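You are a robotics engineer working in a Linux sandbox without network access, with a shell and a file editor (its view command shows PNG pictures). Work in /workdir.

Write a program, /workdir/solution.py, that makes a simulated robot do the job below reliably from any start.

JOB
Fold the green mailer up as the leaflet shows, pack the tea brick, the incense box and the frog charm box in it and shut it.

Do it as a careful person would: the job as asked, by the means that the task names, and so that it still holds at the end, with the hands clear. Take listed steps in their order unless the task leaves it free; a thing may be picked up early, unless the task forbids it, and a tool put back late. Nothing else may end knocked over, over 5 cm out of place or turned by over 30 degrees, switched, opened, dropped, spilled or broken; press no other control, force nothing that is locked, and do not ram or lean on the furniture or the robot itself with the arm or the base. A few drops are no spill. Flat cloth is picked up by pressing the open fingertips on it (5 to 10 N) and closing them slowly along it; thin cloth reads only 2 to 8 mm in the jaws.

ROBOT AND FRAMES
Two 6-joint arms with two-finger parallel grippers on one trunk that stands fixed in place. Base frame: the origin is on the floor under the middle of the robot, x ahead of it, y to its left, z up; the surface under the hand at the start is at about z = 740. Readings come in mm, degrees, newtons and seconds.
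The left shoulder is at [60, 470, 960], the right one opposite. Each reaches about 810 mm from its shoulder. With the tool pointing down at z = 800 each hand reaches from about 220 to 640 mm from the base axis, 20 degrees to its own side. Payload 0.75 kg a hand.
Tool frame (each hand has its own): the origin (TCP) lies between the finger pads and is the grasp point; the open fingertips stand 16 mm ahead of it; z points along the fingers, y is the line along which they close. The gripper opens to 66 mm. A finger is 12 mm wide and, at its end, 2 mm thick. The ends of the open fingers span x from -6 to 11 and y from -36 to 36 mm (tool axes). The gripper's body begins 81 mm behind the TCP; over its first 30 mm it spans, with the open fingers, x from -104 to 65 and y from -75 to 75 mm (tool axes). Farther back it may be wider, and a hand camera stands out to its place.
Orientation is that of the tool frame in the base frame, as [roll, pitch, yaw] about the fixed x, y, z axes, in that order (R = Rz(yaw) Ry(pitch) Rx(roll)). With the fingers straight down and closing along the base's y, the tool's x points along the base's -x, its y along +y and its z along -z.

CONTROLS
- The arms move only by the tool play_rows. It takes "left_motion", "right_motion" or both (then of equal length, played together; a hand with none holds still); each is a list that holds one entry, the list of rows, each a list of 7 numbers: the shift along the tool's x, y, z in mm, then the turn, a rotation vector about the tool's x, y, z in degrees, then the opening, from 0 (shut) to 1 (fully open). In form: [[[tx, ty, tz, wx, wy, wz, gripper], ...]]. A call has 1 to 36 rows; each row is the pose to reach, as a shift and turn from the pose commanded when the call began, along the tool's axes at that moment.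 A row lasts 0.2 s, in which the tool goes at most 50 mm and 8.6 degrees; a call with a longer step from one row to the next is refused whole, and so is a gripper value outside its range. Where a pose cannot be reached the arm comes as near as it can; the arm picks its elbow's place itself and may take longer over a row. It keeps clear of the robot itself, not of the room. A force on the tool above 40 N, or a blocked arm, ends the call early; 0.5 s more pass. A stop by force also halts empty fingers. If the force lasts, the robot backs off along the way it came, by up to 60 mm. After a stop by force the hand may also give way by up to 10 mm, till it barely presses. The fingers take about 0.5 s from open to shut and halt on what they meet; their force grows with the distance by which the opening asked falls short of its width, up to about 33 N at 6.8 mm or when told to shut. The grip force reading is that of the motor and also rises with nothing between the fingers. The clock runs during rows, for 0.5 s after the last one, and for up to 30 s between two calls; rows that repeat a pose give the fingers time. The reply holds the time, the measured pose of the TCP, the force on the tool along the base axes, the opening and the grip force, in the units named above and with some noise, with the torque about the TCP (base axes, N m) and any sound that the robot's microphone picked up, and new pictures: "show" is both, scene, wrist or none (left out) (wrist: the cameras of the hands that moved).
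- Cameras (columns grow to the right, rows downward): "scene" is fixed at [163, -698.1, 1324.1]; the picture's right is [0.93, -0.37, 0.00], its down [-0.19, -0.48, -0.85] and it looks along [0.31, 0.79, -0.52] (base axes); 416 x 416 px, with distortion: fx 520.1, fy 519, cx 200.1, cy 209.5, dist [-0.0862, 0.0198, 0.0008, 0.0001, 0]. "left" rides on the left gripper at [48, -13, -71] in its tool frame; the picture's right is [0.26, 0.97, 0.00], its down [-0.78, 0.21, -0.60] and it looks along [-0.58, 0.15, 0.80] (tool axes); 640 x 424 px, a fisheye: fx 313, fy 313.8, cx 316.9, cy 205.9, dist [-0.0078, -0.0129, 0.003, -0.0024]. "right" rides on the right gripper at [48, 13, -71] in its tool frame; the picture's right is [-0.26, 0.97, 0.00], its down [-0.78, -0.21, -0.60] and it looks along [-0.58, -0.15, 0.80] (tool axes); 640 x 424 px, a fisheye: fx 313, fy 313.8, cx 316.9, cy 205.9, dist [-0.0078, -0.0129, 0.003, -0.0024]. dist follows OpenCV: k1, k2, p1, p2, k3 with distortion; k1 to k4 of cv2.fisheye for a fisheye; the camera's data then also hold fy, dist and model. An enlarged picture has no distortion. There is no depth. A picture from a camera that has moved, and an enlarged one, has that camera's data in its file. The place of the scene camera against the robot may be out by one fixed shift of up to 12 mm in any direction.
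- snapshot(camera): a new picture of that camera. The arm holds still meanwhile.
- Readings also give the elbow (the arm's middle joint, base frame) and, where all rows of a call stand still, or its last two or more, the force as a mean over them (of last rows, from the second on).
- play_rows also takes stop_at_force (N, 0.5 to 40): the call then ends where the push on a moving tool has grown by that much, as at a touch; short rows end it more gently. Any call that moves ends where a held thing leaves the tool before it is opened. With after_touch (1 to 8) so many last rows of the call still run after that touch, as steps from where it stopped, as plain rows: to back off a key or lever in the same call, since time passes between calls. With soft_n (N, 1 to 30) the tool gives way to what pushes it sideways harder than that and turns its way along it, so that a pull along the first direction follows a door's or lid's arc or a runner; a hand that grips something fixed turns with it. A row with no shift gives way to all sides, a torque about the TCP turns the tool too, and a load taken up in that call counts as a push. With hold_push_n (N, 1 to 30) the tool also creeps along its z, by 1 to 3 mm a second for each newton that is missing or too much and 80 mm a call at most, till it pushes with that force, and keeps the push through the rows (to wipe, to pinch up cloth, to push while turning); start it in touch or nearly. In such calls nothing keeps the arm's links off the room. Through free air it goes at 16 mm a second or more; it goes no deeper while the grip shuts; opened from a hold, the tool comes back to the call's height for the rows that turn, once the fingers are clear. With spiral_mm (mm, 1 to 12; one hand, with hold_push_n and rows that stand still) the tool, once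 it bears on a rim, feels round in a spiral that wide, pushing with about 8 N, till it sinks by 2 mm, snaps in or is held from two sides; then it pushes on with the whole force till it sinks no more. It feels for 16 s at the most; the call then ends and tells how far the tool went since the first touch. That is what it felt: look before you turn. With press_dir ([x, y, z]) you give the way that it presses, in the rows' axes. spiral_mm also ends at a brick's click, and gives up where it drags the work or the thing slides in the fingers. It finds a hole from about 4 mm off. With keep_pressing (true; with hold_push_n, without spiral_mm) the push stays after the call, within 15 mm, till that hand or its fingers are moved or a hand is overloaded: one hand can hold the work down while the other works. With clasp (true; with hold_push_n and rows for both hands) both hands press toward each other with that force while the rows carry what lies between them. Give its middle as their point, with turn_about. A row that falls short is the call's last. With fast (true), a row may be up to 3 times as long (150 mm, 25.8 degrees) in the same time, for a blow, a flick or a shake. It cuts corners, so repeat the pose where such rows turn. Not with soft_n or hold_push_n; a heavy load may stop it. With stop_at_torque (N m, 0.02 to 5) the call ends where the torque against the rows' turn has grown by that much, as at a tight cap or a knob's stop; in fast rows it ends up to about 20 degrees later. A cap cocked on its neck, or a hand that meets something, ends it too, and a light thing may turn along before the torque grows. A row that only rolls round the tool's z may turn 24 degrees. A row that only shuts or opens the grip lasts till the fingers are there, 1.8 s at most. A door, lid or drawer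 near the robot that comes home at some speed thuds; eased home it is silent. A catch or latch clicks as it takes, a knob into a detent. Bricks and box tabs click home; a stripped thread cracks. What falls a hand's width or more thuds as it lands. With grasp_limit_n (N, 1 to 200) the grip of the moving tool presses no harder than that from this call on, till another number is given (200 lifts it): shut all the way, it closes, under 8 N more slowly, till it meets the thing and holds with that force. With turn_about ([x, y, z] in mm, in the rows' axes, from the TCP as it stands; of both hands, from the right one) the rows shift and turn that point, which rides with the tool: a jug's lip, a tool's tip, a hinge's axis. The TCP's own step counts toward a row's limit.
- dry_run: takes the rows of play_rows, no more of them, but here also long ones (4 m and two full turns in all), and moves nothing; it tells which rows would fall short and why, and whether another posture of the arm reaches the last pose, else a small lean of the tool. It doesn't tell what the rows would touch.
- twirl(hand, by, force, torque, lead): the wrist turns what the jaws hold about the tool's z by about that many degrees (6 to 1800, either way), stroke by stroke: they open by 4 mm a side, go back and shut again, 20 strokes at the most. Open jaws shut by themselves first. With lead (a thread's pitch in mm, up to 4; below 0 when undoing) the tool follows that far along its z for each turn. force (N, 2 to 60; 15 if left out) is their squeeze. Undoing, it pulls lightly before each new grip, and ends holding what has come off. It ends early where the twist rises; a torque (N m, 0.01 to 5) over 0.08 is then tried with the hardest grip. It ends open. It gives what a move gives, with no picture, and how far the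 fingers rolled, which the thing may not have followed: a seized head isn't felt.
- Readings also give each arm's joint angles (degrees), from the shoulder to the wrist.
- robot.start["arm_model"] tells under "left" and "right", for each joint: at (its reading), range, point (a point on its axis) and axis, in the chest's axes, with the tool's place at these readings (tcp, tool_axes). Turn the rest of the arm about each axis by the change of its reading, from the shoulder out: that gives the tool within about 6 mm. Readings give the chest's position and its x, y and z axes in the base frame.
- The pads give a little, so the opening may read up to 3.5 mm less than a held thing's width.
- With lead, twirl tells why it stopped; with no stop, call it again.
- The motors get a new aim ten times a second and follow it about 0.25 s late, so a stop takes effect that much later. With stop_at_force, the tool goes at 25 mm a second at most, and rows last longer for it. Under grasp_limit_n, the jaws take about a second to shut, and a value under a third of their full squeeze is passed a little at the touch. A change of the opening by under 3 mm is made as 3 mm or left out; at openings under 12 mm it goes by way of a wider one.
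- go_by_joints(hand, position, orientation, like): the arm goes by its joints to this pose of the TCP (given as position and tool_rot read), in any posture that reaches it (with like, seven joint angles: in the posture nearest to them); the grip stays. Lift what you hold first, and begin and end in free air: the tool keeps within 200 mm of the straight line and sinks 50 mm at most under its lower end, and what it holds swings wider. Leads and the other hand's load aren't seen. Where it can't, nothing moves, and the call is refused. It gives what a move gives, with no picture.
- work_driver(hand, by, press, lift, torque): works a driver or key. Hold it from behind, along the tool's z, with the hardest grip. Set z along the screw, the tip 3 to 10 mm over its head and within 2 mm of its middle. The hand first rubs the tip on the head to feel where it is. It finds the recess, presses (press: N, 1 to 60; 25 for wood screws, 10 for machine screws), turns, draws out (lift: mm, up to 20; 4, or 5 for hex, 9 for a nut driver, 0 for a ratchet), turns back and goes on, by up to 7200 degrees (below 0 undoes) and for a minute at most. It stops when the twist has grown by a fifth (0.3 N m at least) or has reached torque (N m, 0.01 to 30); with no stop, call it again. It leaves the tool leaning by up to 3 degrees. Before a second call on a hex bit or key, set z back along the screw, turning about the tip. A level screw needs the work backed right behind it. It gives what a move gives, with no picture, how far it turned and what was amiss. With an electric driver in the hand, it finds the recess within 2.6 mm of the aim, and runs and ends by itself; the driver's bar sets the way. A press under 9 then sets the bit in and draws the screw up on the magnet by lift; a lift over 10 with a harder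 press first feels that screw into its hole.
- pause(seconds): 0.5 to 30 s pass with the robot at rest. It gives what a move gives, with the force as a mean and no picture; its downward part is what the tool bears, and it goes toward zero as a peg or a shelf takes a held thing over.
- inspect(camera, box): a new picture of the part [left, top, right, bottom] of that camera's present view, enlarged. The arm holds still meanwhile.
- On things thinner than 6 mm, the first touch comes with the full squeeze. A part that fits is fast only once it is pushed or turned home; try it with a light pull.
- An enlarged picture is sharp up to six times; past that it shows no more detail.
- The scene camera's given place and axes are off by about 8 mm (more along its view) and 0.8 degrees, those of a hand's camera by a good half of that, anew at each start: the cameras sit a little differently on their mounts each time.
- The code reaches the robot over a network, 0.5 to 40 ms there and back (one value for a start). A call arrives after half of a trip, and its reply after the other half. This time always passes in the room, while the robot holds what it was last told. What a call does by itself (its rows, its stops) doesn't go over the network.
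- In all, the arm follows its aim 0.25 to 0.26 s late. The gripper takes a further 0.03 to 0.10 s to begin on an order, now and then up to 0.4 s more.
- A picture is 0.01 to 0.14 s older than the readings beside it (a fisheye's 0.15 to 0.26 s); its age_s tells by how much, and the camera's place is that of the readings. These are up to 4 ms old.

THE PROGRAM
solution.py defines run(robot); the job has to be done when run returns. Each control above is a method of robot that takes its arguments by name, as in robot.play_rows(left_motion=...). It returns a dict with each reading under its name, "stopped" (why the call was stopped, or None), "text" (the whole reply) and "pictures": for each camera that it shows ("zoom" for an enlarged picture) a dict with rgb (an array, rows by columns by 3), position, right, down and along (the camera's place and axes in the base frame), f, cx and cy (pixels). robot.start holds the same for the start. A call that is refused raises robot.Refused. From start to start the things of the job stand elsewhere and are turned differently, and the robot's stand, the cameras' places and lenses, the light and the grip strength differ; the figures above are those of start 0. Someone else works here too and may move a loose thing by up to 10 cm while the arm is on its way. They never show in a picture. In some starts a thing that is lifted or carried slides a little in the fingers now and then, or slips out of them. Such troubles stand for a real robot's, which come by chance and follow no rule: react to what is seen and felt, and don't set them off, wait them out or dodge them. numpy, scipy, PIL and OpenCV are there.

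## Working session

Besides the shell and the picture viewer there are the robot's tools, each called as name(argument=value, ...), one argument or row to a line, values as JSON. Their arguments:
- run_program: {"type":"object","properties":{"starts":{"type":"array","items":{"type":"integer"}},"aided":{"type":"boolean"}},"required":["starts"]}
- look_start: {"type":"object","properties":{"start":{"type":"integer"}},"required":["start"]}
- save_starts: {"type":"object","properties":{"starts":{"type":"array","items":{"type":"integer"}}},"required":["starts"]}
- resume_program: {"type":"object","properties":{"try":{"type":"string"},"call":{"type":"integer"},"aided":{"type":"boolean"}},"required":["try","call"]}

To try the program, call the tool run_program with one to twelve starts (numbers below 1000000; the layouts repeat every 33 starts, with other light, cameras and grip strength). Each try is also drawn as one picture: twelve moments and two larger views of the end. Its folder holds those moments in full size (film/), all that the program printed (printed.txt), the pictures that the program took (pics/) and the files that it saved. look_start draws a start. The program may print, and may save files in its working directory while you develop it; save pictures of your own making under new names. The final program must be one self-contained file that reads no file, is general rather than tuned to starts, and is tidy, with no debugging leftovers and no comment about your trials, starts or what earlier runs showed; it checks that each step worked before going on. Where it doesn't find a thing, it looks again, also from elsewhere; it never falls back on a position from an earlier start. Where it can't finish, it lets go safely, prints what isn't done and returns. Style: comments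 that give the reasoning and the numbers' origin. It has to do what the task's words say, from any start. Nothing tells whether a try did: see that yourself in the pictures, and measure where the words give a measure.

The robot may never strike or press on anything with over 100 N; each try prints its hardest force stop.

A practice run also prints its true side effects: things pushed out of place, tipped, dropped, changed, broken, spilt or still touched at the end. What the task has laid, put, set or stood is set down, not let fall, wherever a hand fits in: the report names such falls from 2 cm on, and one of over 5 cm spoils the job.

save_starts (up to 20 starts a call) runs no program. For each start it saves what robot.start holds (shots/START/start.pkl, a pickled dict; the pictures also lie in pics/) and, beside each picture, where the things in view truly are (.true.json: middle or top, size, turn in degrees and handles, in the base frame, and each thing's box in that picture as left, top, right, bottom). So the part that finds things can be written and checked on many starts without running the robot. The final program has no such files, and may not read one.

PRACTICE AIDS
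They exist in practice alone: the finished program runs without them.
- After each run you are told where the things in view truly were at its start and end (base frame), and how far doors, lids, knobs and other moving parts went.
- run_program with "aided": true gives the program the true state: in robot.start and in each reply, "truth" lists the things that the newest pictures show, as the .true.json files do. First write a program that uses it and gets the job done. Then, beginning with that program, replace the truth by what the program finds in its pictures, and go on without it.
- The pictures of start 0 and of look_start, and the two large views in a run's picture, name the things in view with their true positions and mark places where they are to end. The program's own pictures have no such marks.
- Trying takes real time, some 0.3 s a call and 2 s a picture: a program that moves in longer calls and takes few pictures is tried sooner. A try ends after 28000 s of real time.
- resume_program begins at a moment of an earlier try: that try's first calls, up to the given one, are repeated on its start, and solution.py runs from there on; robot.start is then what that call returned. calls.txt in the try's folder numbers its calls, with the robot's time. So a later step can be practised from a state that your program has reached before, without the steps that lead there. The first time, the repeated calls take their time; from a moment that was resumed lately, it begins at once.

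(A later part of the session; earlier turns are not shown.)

View /workdir/tmp/s.png

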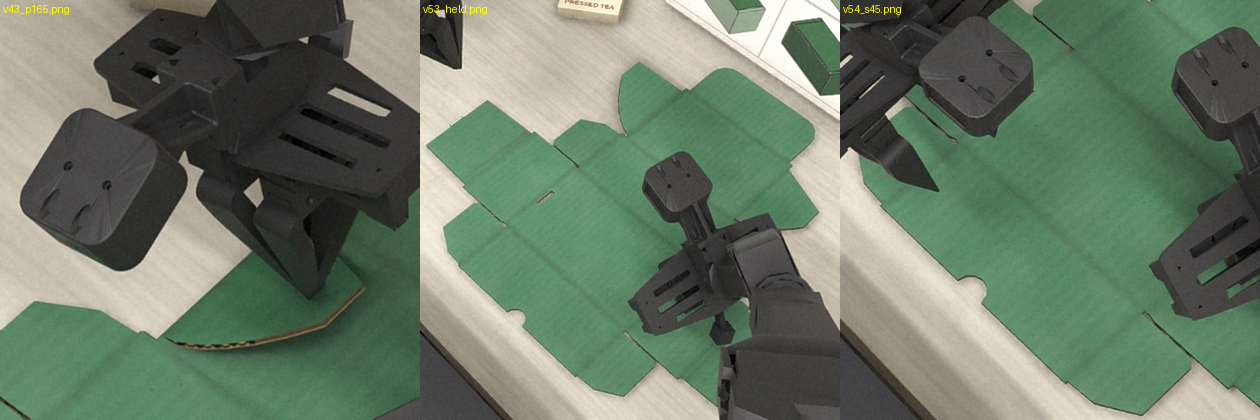

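```bash
cd /workdir/dev
python3 - <<'E'
s=open('ctl.py').read()
s=s.replace("s.c=V(x[0],x[1],740); s.M=rz(x[2]); s.yaw=x[2]","s.c=V(x[0],x[1],740); s.S=np.diag([1.,s.flip,1.]); s.M=rz(x[2])@s.S; s.yaw=x[2]*s.flip")
s=s.replace("s.last=robot.start; s.k=0","s.last=robot.start; s.k=0; s.flip=1")
s=s.replace("R=R0 if R is None else s.M@R;","R=R0 if R is None else s.M@R@s.S;").replace("p,R,g=x; R=s.M@R;","p,R,g=x; R=s.M@R@s.S;").replace("s.M.T@s.A[h].pose()[1],","s.M.T@s.A[h].pose()[1]@s.S,")
s=s.replace("    def frame(s):\n","    def frame(s,flip=None):\n        s.flip=flip or s.flip\n")
s=s.replace("'scene':s.scene,'k':s.k}","'scene':s.scene,'k':s.k,'flip':s.flip}")
s=s.replace("        if gp<6: raise RuntimeError('hands would meet')","        if gp<6 or dk<1: raise RuntimeError('hands would meet')")
s=s.replace("s.A={h:Arm(robot.start,h,CAL[start_no,h]) for h in HANDS};","start_no=start_no or (14 if robot.start['truth'][0]['centre'][1]>0 else 9); s.A={h:Arm(robot.start,h,CAL[start_no,h]) for h in HANDS};")
s=s.replace("""        if tag: print(tag,'L',s.miss('left'),s.A['left'].F.round(),'R',s.miss('right'),s.A['right'].F.round(),'m'""","""        if tag: print(tag,'L',s.miss('left').round(),'R',s.miss('right').round(),'m'""")
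s=s.replace("abs(t['now'])>0.25","abs(t['now'])>1.5").replace("={t['now']:.1f}","={t['now']:.0f}")
open('ctl.py','w').write(s)
E
cat > ops.py <<'E'
UP=V(0,0,1); NOF=V(0,0,0)
def G(b,h,way,**kw): return b.go(**{h:way},**kw)
def scoop(b,h,E,u,L,R,top,P=8,turn=0):
    """R: tool with its lower finger outside the edge; turn: share of the panel's turn that the tool follows"""
    E=V(*E,0); u=V(*u,0); d=lower((0,0,0),R)[0]; ax=np.cross(UP,u)
    b.swing(**{h:lower(E-4*u+45*UP,R)}); G(b,h,lower(E-4*u+9*UP,R),v=8)
    G(b,h,[lower(E-4*u+3*UP,R),(*lower(E-4*u+2*UP,R),-5*UP),(*lower(E-4*u+2*UP,R),-5*UP)],v=2)
    p0=b.tip(h)-d; z=p0[2]
    G(b,h,[(*lower(E+u*k+z*UP,R),u*(k+4)*.6-4*UP) for k in(-2,0,2,4,6,6,6)])
    p=b.tip(h)-d; e=E+u*((p-E)@u)+z*UP; print('   down',p0-E,'contact',p-E,'q',b.A[h].q.round())
    a=b.A[h]; a.qd=b.plan(h,[lower(e-UP,R)])[-1][0]
    G(b,h,[(*lower(e,R),u*P-3*UP),(*lower(e+.5*UP,R),u*P-1.5*UP),(*lower(e+UP,R),u*P)])
    H=e+u*L
    def at(a,r=L,P=P):
        w=-u*np.cos(np.radians(a))+UP*np.sin(np.radians(a)); Ra=rv(ax*turn*a)@R; return (*finger(H+r*w,Ra,-1 if R[2,1]>0 else 1),-P*w)
    G(b,h,[at(a) for a in np.r_[2:12:1.5,13:top+.1:2.5]])
    return at
def release(b,h,dz=40):
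    p,R,g=b.here(h); G(b,h,[(None,None,None,NOF)]*2); G(b,h,(p+[0,0,dz],None,None),v=8)
def hold(b,h,p,R,N=20):
    p=V(*p,0); b.swing(**{h:shut(p+[0,0,90],R,0)})
    G(b,h,shut(p+[0,0,12],R,0),v=10); G(b,h,shut(p+[0,0,4],R,0),v=2); b.press(h,(0,0,-N))
def drag(b,x,y,yaw,Y=115,N=8):
    b.frame(1); m=(b.yaw+yaw)/2; Rs={'left':tool(-50-m,20,0),'right':tool(50-m,20,0)}; P={'left':V(0,Y,0),'right':V(0,-Y,0)}
    Rs={h:rz(m-b.yaw)@R for h,R in Rs.items()}
    b.swing(**{h:shut(P[h]+[0,0,70],Rs[h]) for h in HANDS})
    for z,v in((12,8),(4,2)): b.go(**{h:shut(P[h]+[0,0,z],Rs[h]) for h in HANDS},v=v)
    b.go(**{h:[(*shut(P[h]+[0,0,4],Rs[h]),(0,0,-N*k)) for k in(.5,1)] for h in HANDS})
    d=b.M.T@(V(x,y,740)-b.c); a=yaw-b.yaw; n=int(max(np.linalg.norm(d)/8,abs(a)/2.5))+1
    b.go(**{h:[shut(rz(a*k/n)@P[h]+d*k/n+[0,0,4],Rs[h]) for k in range(1,n+1)] for h in HANDS})
    b.go(**{h:[(None,None,None,(0,0,0))]*2 for h in HANDS}); b.go(**{h:(b.tip(h)+[0,0,60],None,None) for h in HANDS},v=8)
    b.look('dragged'); b.frame()
E
cat > e8.py <<'E'
def run(robot):
    b=Bot(robot,0)
    try:
        b.home(); drag(b,345,10,30); b.mark('d'); b.frame(-1); A,B='right','left'
        hold(b,B,(25,-70),tool(80,35,0)); b.look('held'); b.frame()
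        Rs=rx(-5)@tool(0,8,90); at_=(-50,0,30); Y=70
        at=scoop(b,A,(-117.8,Y),(1,0),67.3,Rs,100,turn=.25); b.look('s100',at=at_,mm=130)
        G(b,A,[at(100,67,4),at(100,67,0),at(100,85,0)],v=4); b.look('free',at=at_,mm=130); b.mark('f')
        R=ry(-17)@Rs; P=lambda a,r=55,g=1:lower(V(-50.5,Y,1.5)+ry(a)@V(-r,0,-1.5),R,g)
        G(b,A,[P(60,85),P(40,80),P(38,60)])
        for top,wait in((130,0),(130,20),(150,0),(170,0)):
            G(b,A,[P(a,g=np.clip((120-a)/40,0,1)) for a in np.arange(40,top+.1,5)]+[P(top,g=0)])
            if wait: b.call('pause',seconds=wait)
            b.look(f'p{top}',at=at_,mm=130)
            G(b,A,[P(a,g=np.clip((120-a)/40,0,1)) for a in np.arange(top,39,-5)]); b.look(f'f{top}',at=at_,mm=130)
        b.mark('g')
    finally: b.save()
E
./mk.sh kin.py clear.py ctl.py ops.py e8.py
```

```text
(no output)
```

run_program(
  starts=[14,9],
  aided=true,
)

```text
start 14: the program crashed; ended at 17 s after 11 calls; force stops 0; side effects: none; picture: runs/024_start14/film.png
truly, at the start (base frame, mm): green mailer middle [336.0, 28.0, 741.0], turned -83.0 degrees; tea brick middle [613.0, 257.0, 748.0], turned -56.0 degrees; green mailer inside top [340.0, 29.0, 743.0], turned -83.0 degrees; incense box middle [611.0, -247.0, 748.0], turned 165.0 degrees; frog charm box middle [409.0, -309.0, 748.0], turned 163.0 degrees; green mailer left outer wall middle [320.0, 149.0, 741.0], turned to -0.0 degrees (shut 90.0, open 0.0); green mailer left wall top middle [316.0, 186.0, 741.0], turned to -0.0 degrees (shut 90.0, open 0.0); green mailer left back ear middle [404.0, 145.0, 741.0], turned to 0.0 degrees (shut 90.0, open 0.0); green mailer left inner wall middle [311.0, 221.0, 741.0], turned to -0.0 degrees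 (shut 90.0, open 0.0); green mailer left front ear middle [240.0, 124.0, 741.0], turned to -0.0 degrees (shut 90.0, open 0.0); green mailer back wall middle [420.0, 39.0, 741.0], turned to -0.0 degrees (shut 90.0, open 0.0); green mailer front wall middle [253.0, 17.0, 741.0], turned to 0.0 degrees (shut 90.0, open 0.0); green mailer left lid wing middle [487.0, 150.0, 741.0], turned to 0.0 degrees (shut 90.0, open 0.0); green mailer right inner wall middle [361.0, -165.0, 741.0], turned to -0.0 degrees (shut 90.0, open 0.0); green mailer right wall top middle [357.0, -129.0, 741.0], turned to -0.0 degrees (shut 90.0, open 0.0); green mailer lid middle [501.0, 50.0, 741.0], turned to -0.0 degrees (shut 90.0, open 0.0)
truly, at the end (base frame, mm): green mailer middle [344.0, 14.0, 742.0], turned -64.0 degrees; tea brick middle [613.0, 257.0, 748.0], turned -56.0 degrees; green mailer inside top [348.0, 16.0, 743.0], turned -64.0 degrees; incense box middle [611.0, -247.0, 748.0], turned 165.0 degrees; frog charm box middle [409.0, -309.0, 748.0], turned 163.0 degrees; green mailer right outer wall middle [397.0, -95.0, 742.0], turned to -0.0 degrees (shut 90.0, open 0.0); green mailer right wall top middle [413.0, -129.0, 742.0], turned to 0.2 degrees (shut 90.0, open 0.0); green mailer right inner wall middle [429.0, -161.0, 742.0], turned to 0.0 degrees (shut 90.0, open 0.0); green mailer right back ear middle [465.0, -46.0, 742.0], turned to 0.0 degrees (shut 90.0, open 0.0); green mailer left outer wall middle [291.0, 124.0, 741.0], turned to -0.0 degrees (shut 90.0, open 0.0); green mailer right front ear middle [317.0, -118.0, 742.0], turned to 0.0 degrees (shut 90.0, open 0.0); green mailer left back ear middle [372.0, 147.0, 742.0], turned to 0.0 degrees (shut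 90.0, open 0.0); green mailer left wall top middle [275.0, 158.0, 742.0], turned to 0.2 degrees (shut 90.0, open 0.0); green mailer left front ear middle [223.0, 75.0, 742.0], turned to 0.0 degrees (shut 90.0, open 0.0); green mailer back wall middle [420.0, 51.0, 741.0], turned to 0.0 degrees (shut 90.0, open 0.0); green mailer left inner wall middle [260.0, 190.0, 742.0], turned to 0.0 degrees (shut 90.0, open 0.0)
truly, parts that move: green mailer left outer wall turns from 90 (shut) to 0 (open) degrees: -0 at the start, -0 to -0 on the way, -0 at the end; green mailer left wall top turns from 90 (shut) to 0 (open) degrees: -0 at the start, -0 to 0.2 on the way, 0.2 at the end; green mailer left back ear turns from 90 (shut) to 0 (open) degrees: 0 at the start, 0 to 0 on the way, 0 at the end; green mailer left inner wall turns from 90 (shut) to 0 (open) degrees: -0 at the start, -0 to -0 on the way, 0 at the end; green mailer left front ear turns from 90 (shut) to 0 (open) degrees: -0 at the start, -0 to -0 on the way, 0 at the end; green mailer back wall turns from 90 (shut) to 0 (open) degrees: -0 at the start, -0 to -0 on the way, 0 at the end; green mailer front wall turns from 90 (shut) to 0 (open) degrees: 0 at the start, 0 to 0 on the way, 0 at the end; green mailer left lid wing turns from 90 (shut) to 0 (open) degrees: 0 at the start, 0 to 0 on the way, 0 at the end
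dragged L [-0.  2. -2.] R [ 0. -0. -1.] m 344 14 742 26 0 | 
MARK d 10
Traceback (most recent call last):
  File "solution.py", line 334, in run
    hold(b,B,(25,-70),tool(80,35,0)); b.look('held'); b.frame()
    ~~~~^^^^^^^^^^^^^^^^^^^^^^^^^^^^
  File "solution.py", line 319, in hold
    G(b,h,shut(p+[0,0,12],R,0),v=10); G(b,h,shut(p+[0,0,4],R,0),v=2); b.press(h,(0,0,-N))
    ~^^^^^^^^^^^^^^^^^^^^^^^^^^^^^^^
  File "solution.py", line 299, in G
    def G(b,h,way,**kw): return b.go(**{h:way},**kw)
                                ~~~~^^^^^^^^^^^^^^^^
  File "solution.py", line 250, in go
    Q={h:s.plan(h,[x] if isinstance(x,tuple) else x,v,w) for h,x in(('left',left),('right',right)) if x is not None}
         ~~~~~~^^^^^^^^^^^^^^^^^^^^^^^^^^^^^^^^^^^^^^^^^
  File "solution.py", line 245, in plan
    if e>1: raise RuntimeError(f'{h} cannot reach {s.M.T@(p-s.c)} q={q} e={e}')
            ^^^^^^^^^^^^^^^^^^^^^^^^^^^^^^^^^^^^^^^^^^^^^^^^^^^^^^^^^^^^^^^^^^^
RuntimeError: left cannot reach [ 25.5 -67.2  14. ] q=[  55.6   24.4  121.8 -107.4   -2.2  109.5] e=1.2772343097599488

start 9: the program crashed; ended at 19 s after 13 calls; force stops 0; side effects: none; picture: runs/024_start9/film.png
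truly, at the start (base frame, mm): green mailer middle [341.0, -35.0, 741.0], turned -89.0 degrees; tea brick middle [485.0, 315.0, 748.0], turned 140.0 degrees; green mailer inside top [345.0, -35.0, 743.0], turned -89.0 degrees; incense box middle [612.0, -179.0, 748.0], turned 156.0 degrees; frog charm box middle [458.0, -210.0, 748.0], turned -148.0 degrees; green mailer left front ear middle [256.0, 70.0, 741.0], turned to -0.0 degrees (shut 90.0, open 0.0); green mailer left outer wall middle [338.0, 87.0, 741.0], turned to -0.0 degrees (shut 90.0, open 0.0); green mailer left wall top middle [337.0, 124.0, 741.0], turned to -0.0 degrees (shut 90.0, open 0.0); green mailer left inner wall middle [336.0, 160.0, 741.0], turned to -0.0 degrees (shut 90.0, open 0.0); green mailer right front ear middle [261.0, -144.0, 741.0], turned to -0.0 degrees (shut 90.0, open 0.0); green mailer front wall middle [257.0, -37.0, 741.0], turned to -0.0 degrees (shut 90.0, open 0.0); green mailer right outer wall middle [344.0, -157.0, 741.0], turned to -0.0 degrees (shut 90.0, open 0.0); green mailer left back ear middle [421.0, 74.0, 741.0], turned to 0.0 degrees (shut 90.0, open 0.0); green mailer right wall top middle [345.0, -194.0, 741.0], turned to -0.0 degrees (shut 90.0, open 0.0); green mailer right inner wall middle [346.0, -230.0, 741.0], turned to -0.0 degrees (shut 90.0, open 0.0); green mailer right back ear middle [426.0, -140.0, 741.0], turned to 0.0 degrees (shut 90.0, open 0.0)
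truly, at the end (base frame, mm): green mailer middle [347.0, 6.0, 742.0], turned -66.0 degrees; tea brick middle [485.0, 315.0, 748.0], turned 140.0 degrees; green mailer inside top [351.0, 8.0, 743.0], turned -66.0 degrees; incense box middle [612.0, -179.0, 748.0], turned 156.0 degrees; frog charm box middle [503.0, -198.0, 748.0], turned 173.0 degrees; green mailer left outer wall middle [297.0, 117.0, 742.0], turned to 0.0 degrees (shut 90.0, open 0.0); green mailer right outer wall middle [397.0, -105.0, 742.0], turned to -0.0 degrees (shut 90.0, open 0.0); green mailer left back ear middle [379.0, 137.0, 742.0], turned to 0.0 degrees (shut 90.0, open 0.0); green mailer right wall top middle [412.0, -139.0, 742.0], turned to 0.2 degrees (shut 90.0, open 0.0); green mailer left wall top middle [282.0, 151.0, 742.0], turned to 0.2 degrees (shut 90.0, open 0.0); green mailer right back ear middle [466.0, -58.0, 742.0], turned to 0.1 degrees (shut 90.0, open 0.0); green mailer back wall middle [424.0, 40.0, 742.0], turned to -0.0 degrees (shut 90.0, open 0.0); green mailer right inner wall middle [427.0, -172.0, 742.0], turned to 0.1 degrees (shut 90.0, open 0.0); green mailer left front ear middle [228.0, 70.0, 742.0], turned to 0.0 degrees (shut 90.0, open 0.0); green mailer right front ear middle [316.0, -126.0, 742.0], turned to 0.0 degrees (shut 90.0, open 0.0); green mailer left inner wall middle [268.0, 184.0, 742.0], turned to 0.0 degrees (shut 90.0, open 0.0)
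truly, parts that move: green mailer left front ear turns from 90 (shut) to 0 (open) degrees: -0 at the start, -0 to -0 on the way, 0 at the end; green mailer left outer wall turns from 90 (shut) to 0 (open) degrees: -0 at the start, -0 to -0 on the way, 0 at the end; green mailer left wall top turns from 90 (shut) to 0 (open) degrees: -0 at the start, -0 to 0.2 on the way, 0.2 at the end; green mailer left inner wall turns from 90 (shut) to 0 (open) degrees: -0 at the start, -0 to -0 on the way, 0 at the end; green mailer right front ear turns from 90 (shut) to 0 (open) degrees: -0 at the start, -0 to -0 on the way, 0 at the end; green mailer front wall turns from 90 (shut) to 0 (open) degrees: -0 at the start, -0 to -0 on the way, -0 at the end; green mailer right outer wall turns from 90 (shut) to 0 (open) degrees: -0 at the start, -0 to -0 on the way, -0 at the end; green mailer left back ear turns from 90 (shut) to 0 (open) degrees: 0 at the start, 0 to 0 on the way, 0 at the end
dragged L [-2. -1. -2.] R [ 1. -1. -1.] m 347 6 742 24 0 | 
MARK d 10
!  12 ["left hand out of reach, approached as far as the arm can: row 6 (row 6: the arm can't take that pose from this posture; short by 8.0 mm and 2.0 degrees)"]
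ERR L [-2. -2. 26.] R [1. 1. 1.] m 347 6 742 24 0 | 
Traceback (most recent call last):
  File "solution.py", line 334, in run
    hold(b,B,(25,-70),tool(80,35,0)); b.look('held'); b.frame()
    ~~~~^^^^^^^^^^^^^^^^^^^^^^^^^^^^
  File "solution.py", line 319, in hold
    G(b,h,shut(p+[0,0,12],R,0),v=10); G(b,h,shut(p+[0,0,4],R,0),v=2); b.press(h,(0,0,-N))
    ~^^^^^^^^^^^^^^^^^^^^^^^^^^^^^^^
  File "solution.py", line 299, in G
    def G(b,h,way,**kw): return b.go(**{h:way},**kw)
                                ~~~~^^^^^^^^^^^^^^^^
  File "solution.py", line 251, in go
    return s.play(Q,tag,**kw)
           ~~~~~~^^^^^^^^^^^^
  File "solution.py", line 234, in play
    if r['stopped'] or 'short' in r['text']: s.look('ERR'); raise RuntimeError(str(r['stopped']))
                                                            ^^^^^^^^^^^^^^^^^^^^^^^^^^^^^^^^^^^^^
RuntimeError: None
```

```bash
cd /workdir; ls dev; cat dev/base.py dev/kin.py dev/clear.py
```

```text
base.py
clear.py
ctl.py
e1.py
e2.py
e3.py
e4.py
e5.py
e6.py
e7.py
e8.py
e9.py
env.py
kin.py
mk.sh
model.py
ops.py
sheet.py
v.sh
import numpy as np, pickle, cv2
from scipy.spatial.transform import Rotation as Rot
from PIL import Image
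np.set_printoptions(precision=1, suppress=True, linewidth=200)
DOWN=np.diag([-1.,1.,-1.])
def rv(v): return Rot.from_rotvec(np.radians(np.asarray(v,float))).as_matrix()
def vr(R): return np.degrees(Rot.from_matrix(R).as_rotvec())
def rx(a): return rv([a,0,0])
def ry(a): return rv([0,a,0])
def rz(a): return rv([0,0,a])
def eul(e): return Rot.from_euler('xyz',e,degrees=True).as_matrix()
def V(*a): return np.array(a,float)
HANDS=('left','right')
class Rig:
    def __init__(s,robot,state=None):
        s.r=robot; s.last=robot.start; s.log=[]; s.n=0
        s.cmd={h:[np.array(s.last[h+'_position'],float),eul(s.last[h+'_tool_rot']),s.last[h+'_finger_gap']/66] for h in HANDS}
        s.T={}
        s.rec('start',robot.start)
    def rec(s,tag,r):
        d={k:v for k,v in r.items()}
        d['tag']=tag; d['cmd']={h:[np.array(c[0]),np.array(c[1]),c[2]] for h,c in s.cmd.items()}
        if 'left_position' in r: s.last=r
        d['last']={k:v for k,v in s.last.items() if k not in('pictures','truth','text')}
        s.log.append(d)
        for t in r.get('truth') or []: s.T[t['name'].replace('green mailer ','')]=t
    def save(s): pickle.dump(s.log,open('log.pkl','wb'))
    def pos(s,h): return np.array(s.last[h+'_position'],float)
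    def rot(s,h): return eul(s.last[h+'_tool_rot'])
    def force(s,h): return np.array(s.last[h+'_wrist_force'],float)
    def play(s,paths,tag='',**kw):
        n=max(len(p) for p in paths.values())
        paths={h:list(p)+[p[-1]]*(n-len(p)) for h,p in paths.items()}
        for i in range(0,n,36):
            a={}
            for h,path in paths.items():
                p0,R0,g0=s.cmd[h]
                a[h+'_motion']=[[[*map(float,R0.T@(p-p0)),*map(float,vr(R0.T@R)),float(np.clip(g,0,1))] for p,R,g in path[i:i+36]]]
            k=dict(kw)
            if i+36<n: k.pop('show',None)
            r=s.r.play_rows(**a,**k); s.n+=1
            for h,path in paths.items(): s.cmd[h]=list(path[min(i+36,n)-1])
            s.rec(tag,r)
            if r['stopped']:
                print('STOP',tag,r['stopped'])
                for h in paths: s.cmd[h][0]=s.pos(h); s.cmd[h][1]=s.rot(h)
                return r
        return r
    def line(s,h,way,v=25,w=6):
        out=[]; p0,R0,g0=s.cmd[h]
        for p,R,g in way:
            p=p0 if p is None else np.asarray(p,float); R=R0 if R is None else R; g=g0 if g is None else g
            d=vr(R0.T@R); n=int(max(1,np.ceil(np.linalg.norm(p-p0)/v),np.ceil(np.linalg.norm(d)/w)))
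            out+=[(p0+(p-p0)*k/n,R0@rv(d*k/n),g0+(g-g0)*k/n) for k in range(1,n+1)]
            p0,R0,g0=p,R,g
        return out
    def go(s,left=None,right=None,v=25,w=6,tag='',**kw):
        paths={}
        for h,x in (('left',left),('right',right)):
            if x is None: continue
            if isinstance(x,tuple): x=[x]
            paths[h]=s.line(h,x,v,w)
        return s.play(paths,tag,**kw)
    def snap(s,c,tag=''):
        r=s.r.snapshot(camera=c); s.n+=1; s.rec(tag,r); return r['pictures'][c]
    def zoom(s,c,box,tag=''):
        r=s.r.inspect(camera=c,box=[int(b) for b in box]); s.n+=1; s.rec(tag,r); return r['pictures']['zoom']
    def err(s,h):
        return np.r_[s.pos(h)-s.cmd[h][0], vr(s.rot(h)@s.cmd[h][1].T)]
    def mailer(s):
        t=s.T['green mailer']; c=np.array(t['centre'],float); c[2]=740
        return c,rz(t['yaw']+90)
def project(pic,P):
    P=np.atleast_2d(P); d=P-pic['position']
    x,y,z=d@pic['right'],d@pic['down'],d@pic['along']
    f=pic['f']; fy=pic.get('fy',f); k=pic.get('dist'); m=pic.get('model')
    if m=='fisheye':
        r=np.hypot(x,y)+1e-9; t=np.arctan2(r,z); td=t*(1+k[0]*t**2+k[1]*t**4+k[2]*t**6+k[3]*t**8)
        u,v=x/r*td,y/r*td
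    else:
        u,v=x/z,y/z
        if m=='radial':
            r2=u*u+v*v; s=1+k[0]*r2+k[1]*r2**2+k[4]*r2**3
            u,v=u*s+2*k[2]*u*v+k[3]*(r2+2*u*u), v*s+k[2]*(r2+2*v*v)+2*k[3]*u*v
    return np.c_[f*u+pic['cx'],fy*v+pic['cy']]
def zoom_at(g,P,mm,tag=''):
    sc=g.r.start['pictures'].get('scene') if not hasattr(g,'scene') else g.scene
    uv=project(sc,P)[0]; r=mm*sc['f']/np.linalg.norm(P-sc['position'])
    return g.zoom('scene',[max(0,uv[0]-r),max(0,uv[1]-r),min(416,uv[0]+r),min(416,uv[1]+r)],tag)
JIDX=[0,1,3,4,5,6]
def skew(a): return np.array([[0,-a[2],a[1]],[a[2],0,-a[0]],[-a[1],a[0],0]])
class Kin:
    def __init__(s,start,h):
        m=start['arm_model'][h]; C=np.array(start['chest axes'],float).T; c=np.array(start['chest position'],float)
        C=np.eye(3); c=V(0,0,960)
        s.at=np.array(m['at'])[JIDX]; s.ax=np.array(m['axis'])[JIDX]@C.T; s.ax/=np.linalg.norm(s.ax,axis=1)[:,None]
        s.pt=np.array(m['point'])[JIDX]@C.T+c; s.rng=np.array(m['range'])[JIDX]
        s.p0=C@np.array(m['tcp'])+c; s.R0=Rot.from_matrix(C@np.array(m['tool_axes']).T).as_matrix()
        s.K=[skew(a) for a in s.ax]; s.K2=[k@k for k in s.K]
    def chain(s,q):
        R=np.eye(3); t=np.zeros(3); A=[];P=[]
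        for j in range(6):
            A.append(R@s.ax[j]); P.append(R@s.pt[j]+t)
            a=np.radians(q[j]-s.at[j]); Q=np.eye(3)+np.sin(a)*s.K[j]+(1-np.cos(a))*s.K2[j]
            t=t+R@(s.pt[j]-Q@s.pt[j]); R=R@Q
        return R@s.p0+t,R@s.R0,np.array(A),np.array(P)
    def fk(s,q): return s.chain(q)[:2]
    def jac(s,q):
        p,R,A,P=s.chain(q); return np.vstack([np.cross(A,p-P).T*np.pi/180,A.T])
    def ik(s,p,R,q,it=40):
        q=np.array(q,float)
        for _ in range(it):
            pc,Rc,A,P=s.chain(q); e=np.r_[p-pc,3*vr(R@Rc.T)]
            if np.abs(e).max()<0.02: break
            J=np.vstack([np.cross(A,pc-P).T*np.pi/180,3*A.T])
            d=np.linalg.solve(J.T@J+0.02*np.eye(6),J.T@e); q=np.clip(q+d/max(1,np.abs(d).max()/20),s.rng[:,0],s.rng[:,1])
        return q,np.abs(e).max()
def joints(r,h): return np.array(r[h+'_joint angles'],float)[JIDX]
def tool(az,tilt,roll=0):
    """fingers point to azimuth az, tilt degrees off straight down; roll 0: they close sideways, fisheye underneath"""
    return rz(az)@ry(-tilt)@DOWN@rz(roll)
from scipy.spatial import cKDTree
def _box(x0,x1,y0,y1,z0,z1,s=9):
    g=[np.linspace(a,b,max(2,int((b-a)/s)+1)) for a,b in((x0,x1),(y0,y1),(z0,z1))]
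    P=np.stack(np.meshgrid(*g,indexing='ij'),-1).reshape(-1,3)
    return P[((P==[x0,y0,z0])|(P==[x1,y1,z1])).any(1)]
_BODY=np.vstack([_box(-30,30,-79,79,-98,-72),_box(-42,35,-36,36,-135,-72),_box(-118,-75,-23,23,-130,-97),_box(-85,-40,-20,20,-136,-110),_box(-30,30,-30,30,-230,-135)])
_F=[(16,.5,6.5,1.5),(10,-2.5,8,4.5),(4,-6,11,8),(-5,-10,14,12),(-14,-14.5,16,16.5),(-22,-18,18,19.5),(-29,-22,21,23),(-41,-27,28,26),(-50,-31,32,27),(-62,-23,24,31),(-71,-23,24,31)]
_FING=np.array([(x,y,z) for z,a,b,t in _F for x in np.linspace(a,b,4) for y in np.linspace(0,t,3)])
def hand_points(h,g):
    s=1 if h=='left' else -1; F=_FING+[0,33*g,0]
    return np.vstack([F,F*[1,-1,1],_BODY,_box(35,63,-13*s-11,-13*s+11,-92,-70)])
def hand_gap(poses):
    P=[hand_points(h,g)@R.T+p for h,(p,R,g) in poses.items()]
    return cKDTree(P[0]).query(P[1],distance_upper_bound=80)[0].min()
def deck_gap(P):
    d=np.maximum(np.c_[P[:,0]-175,np.maximum(P[:,2]-855,815-P[:,2])],0); return np.hypot(*d.T).min()
```

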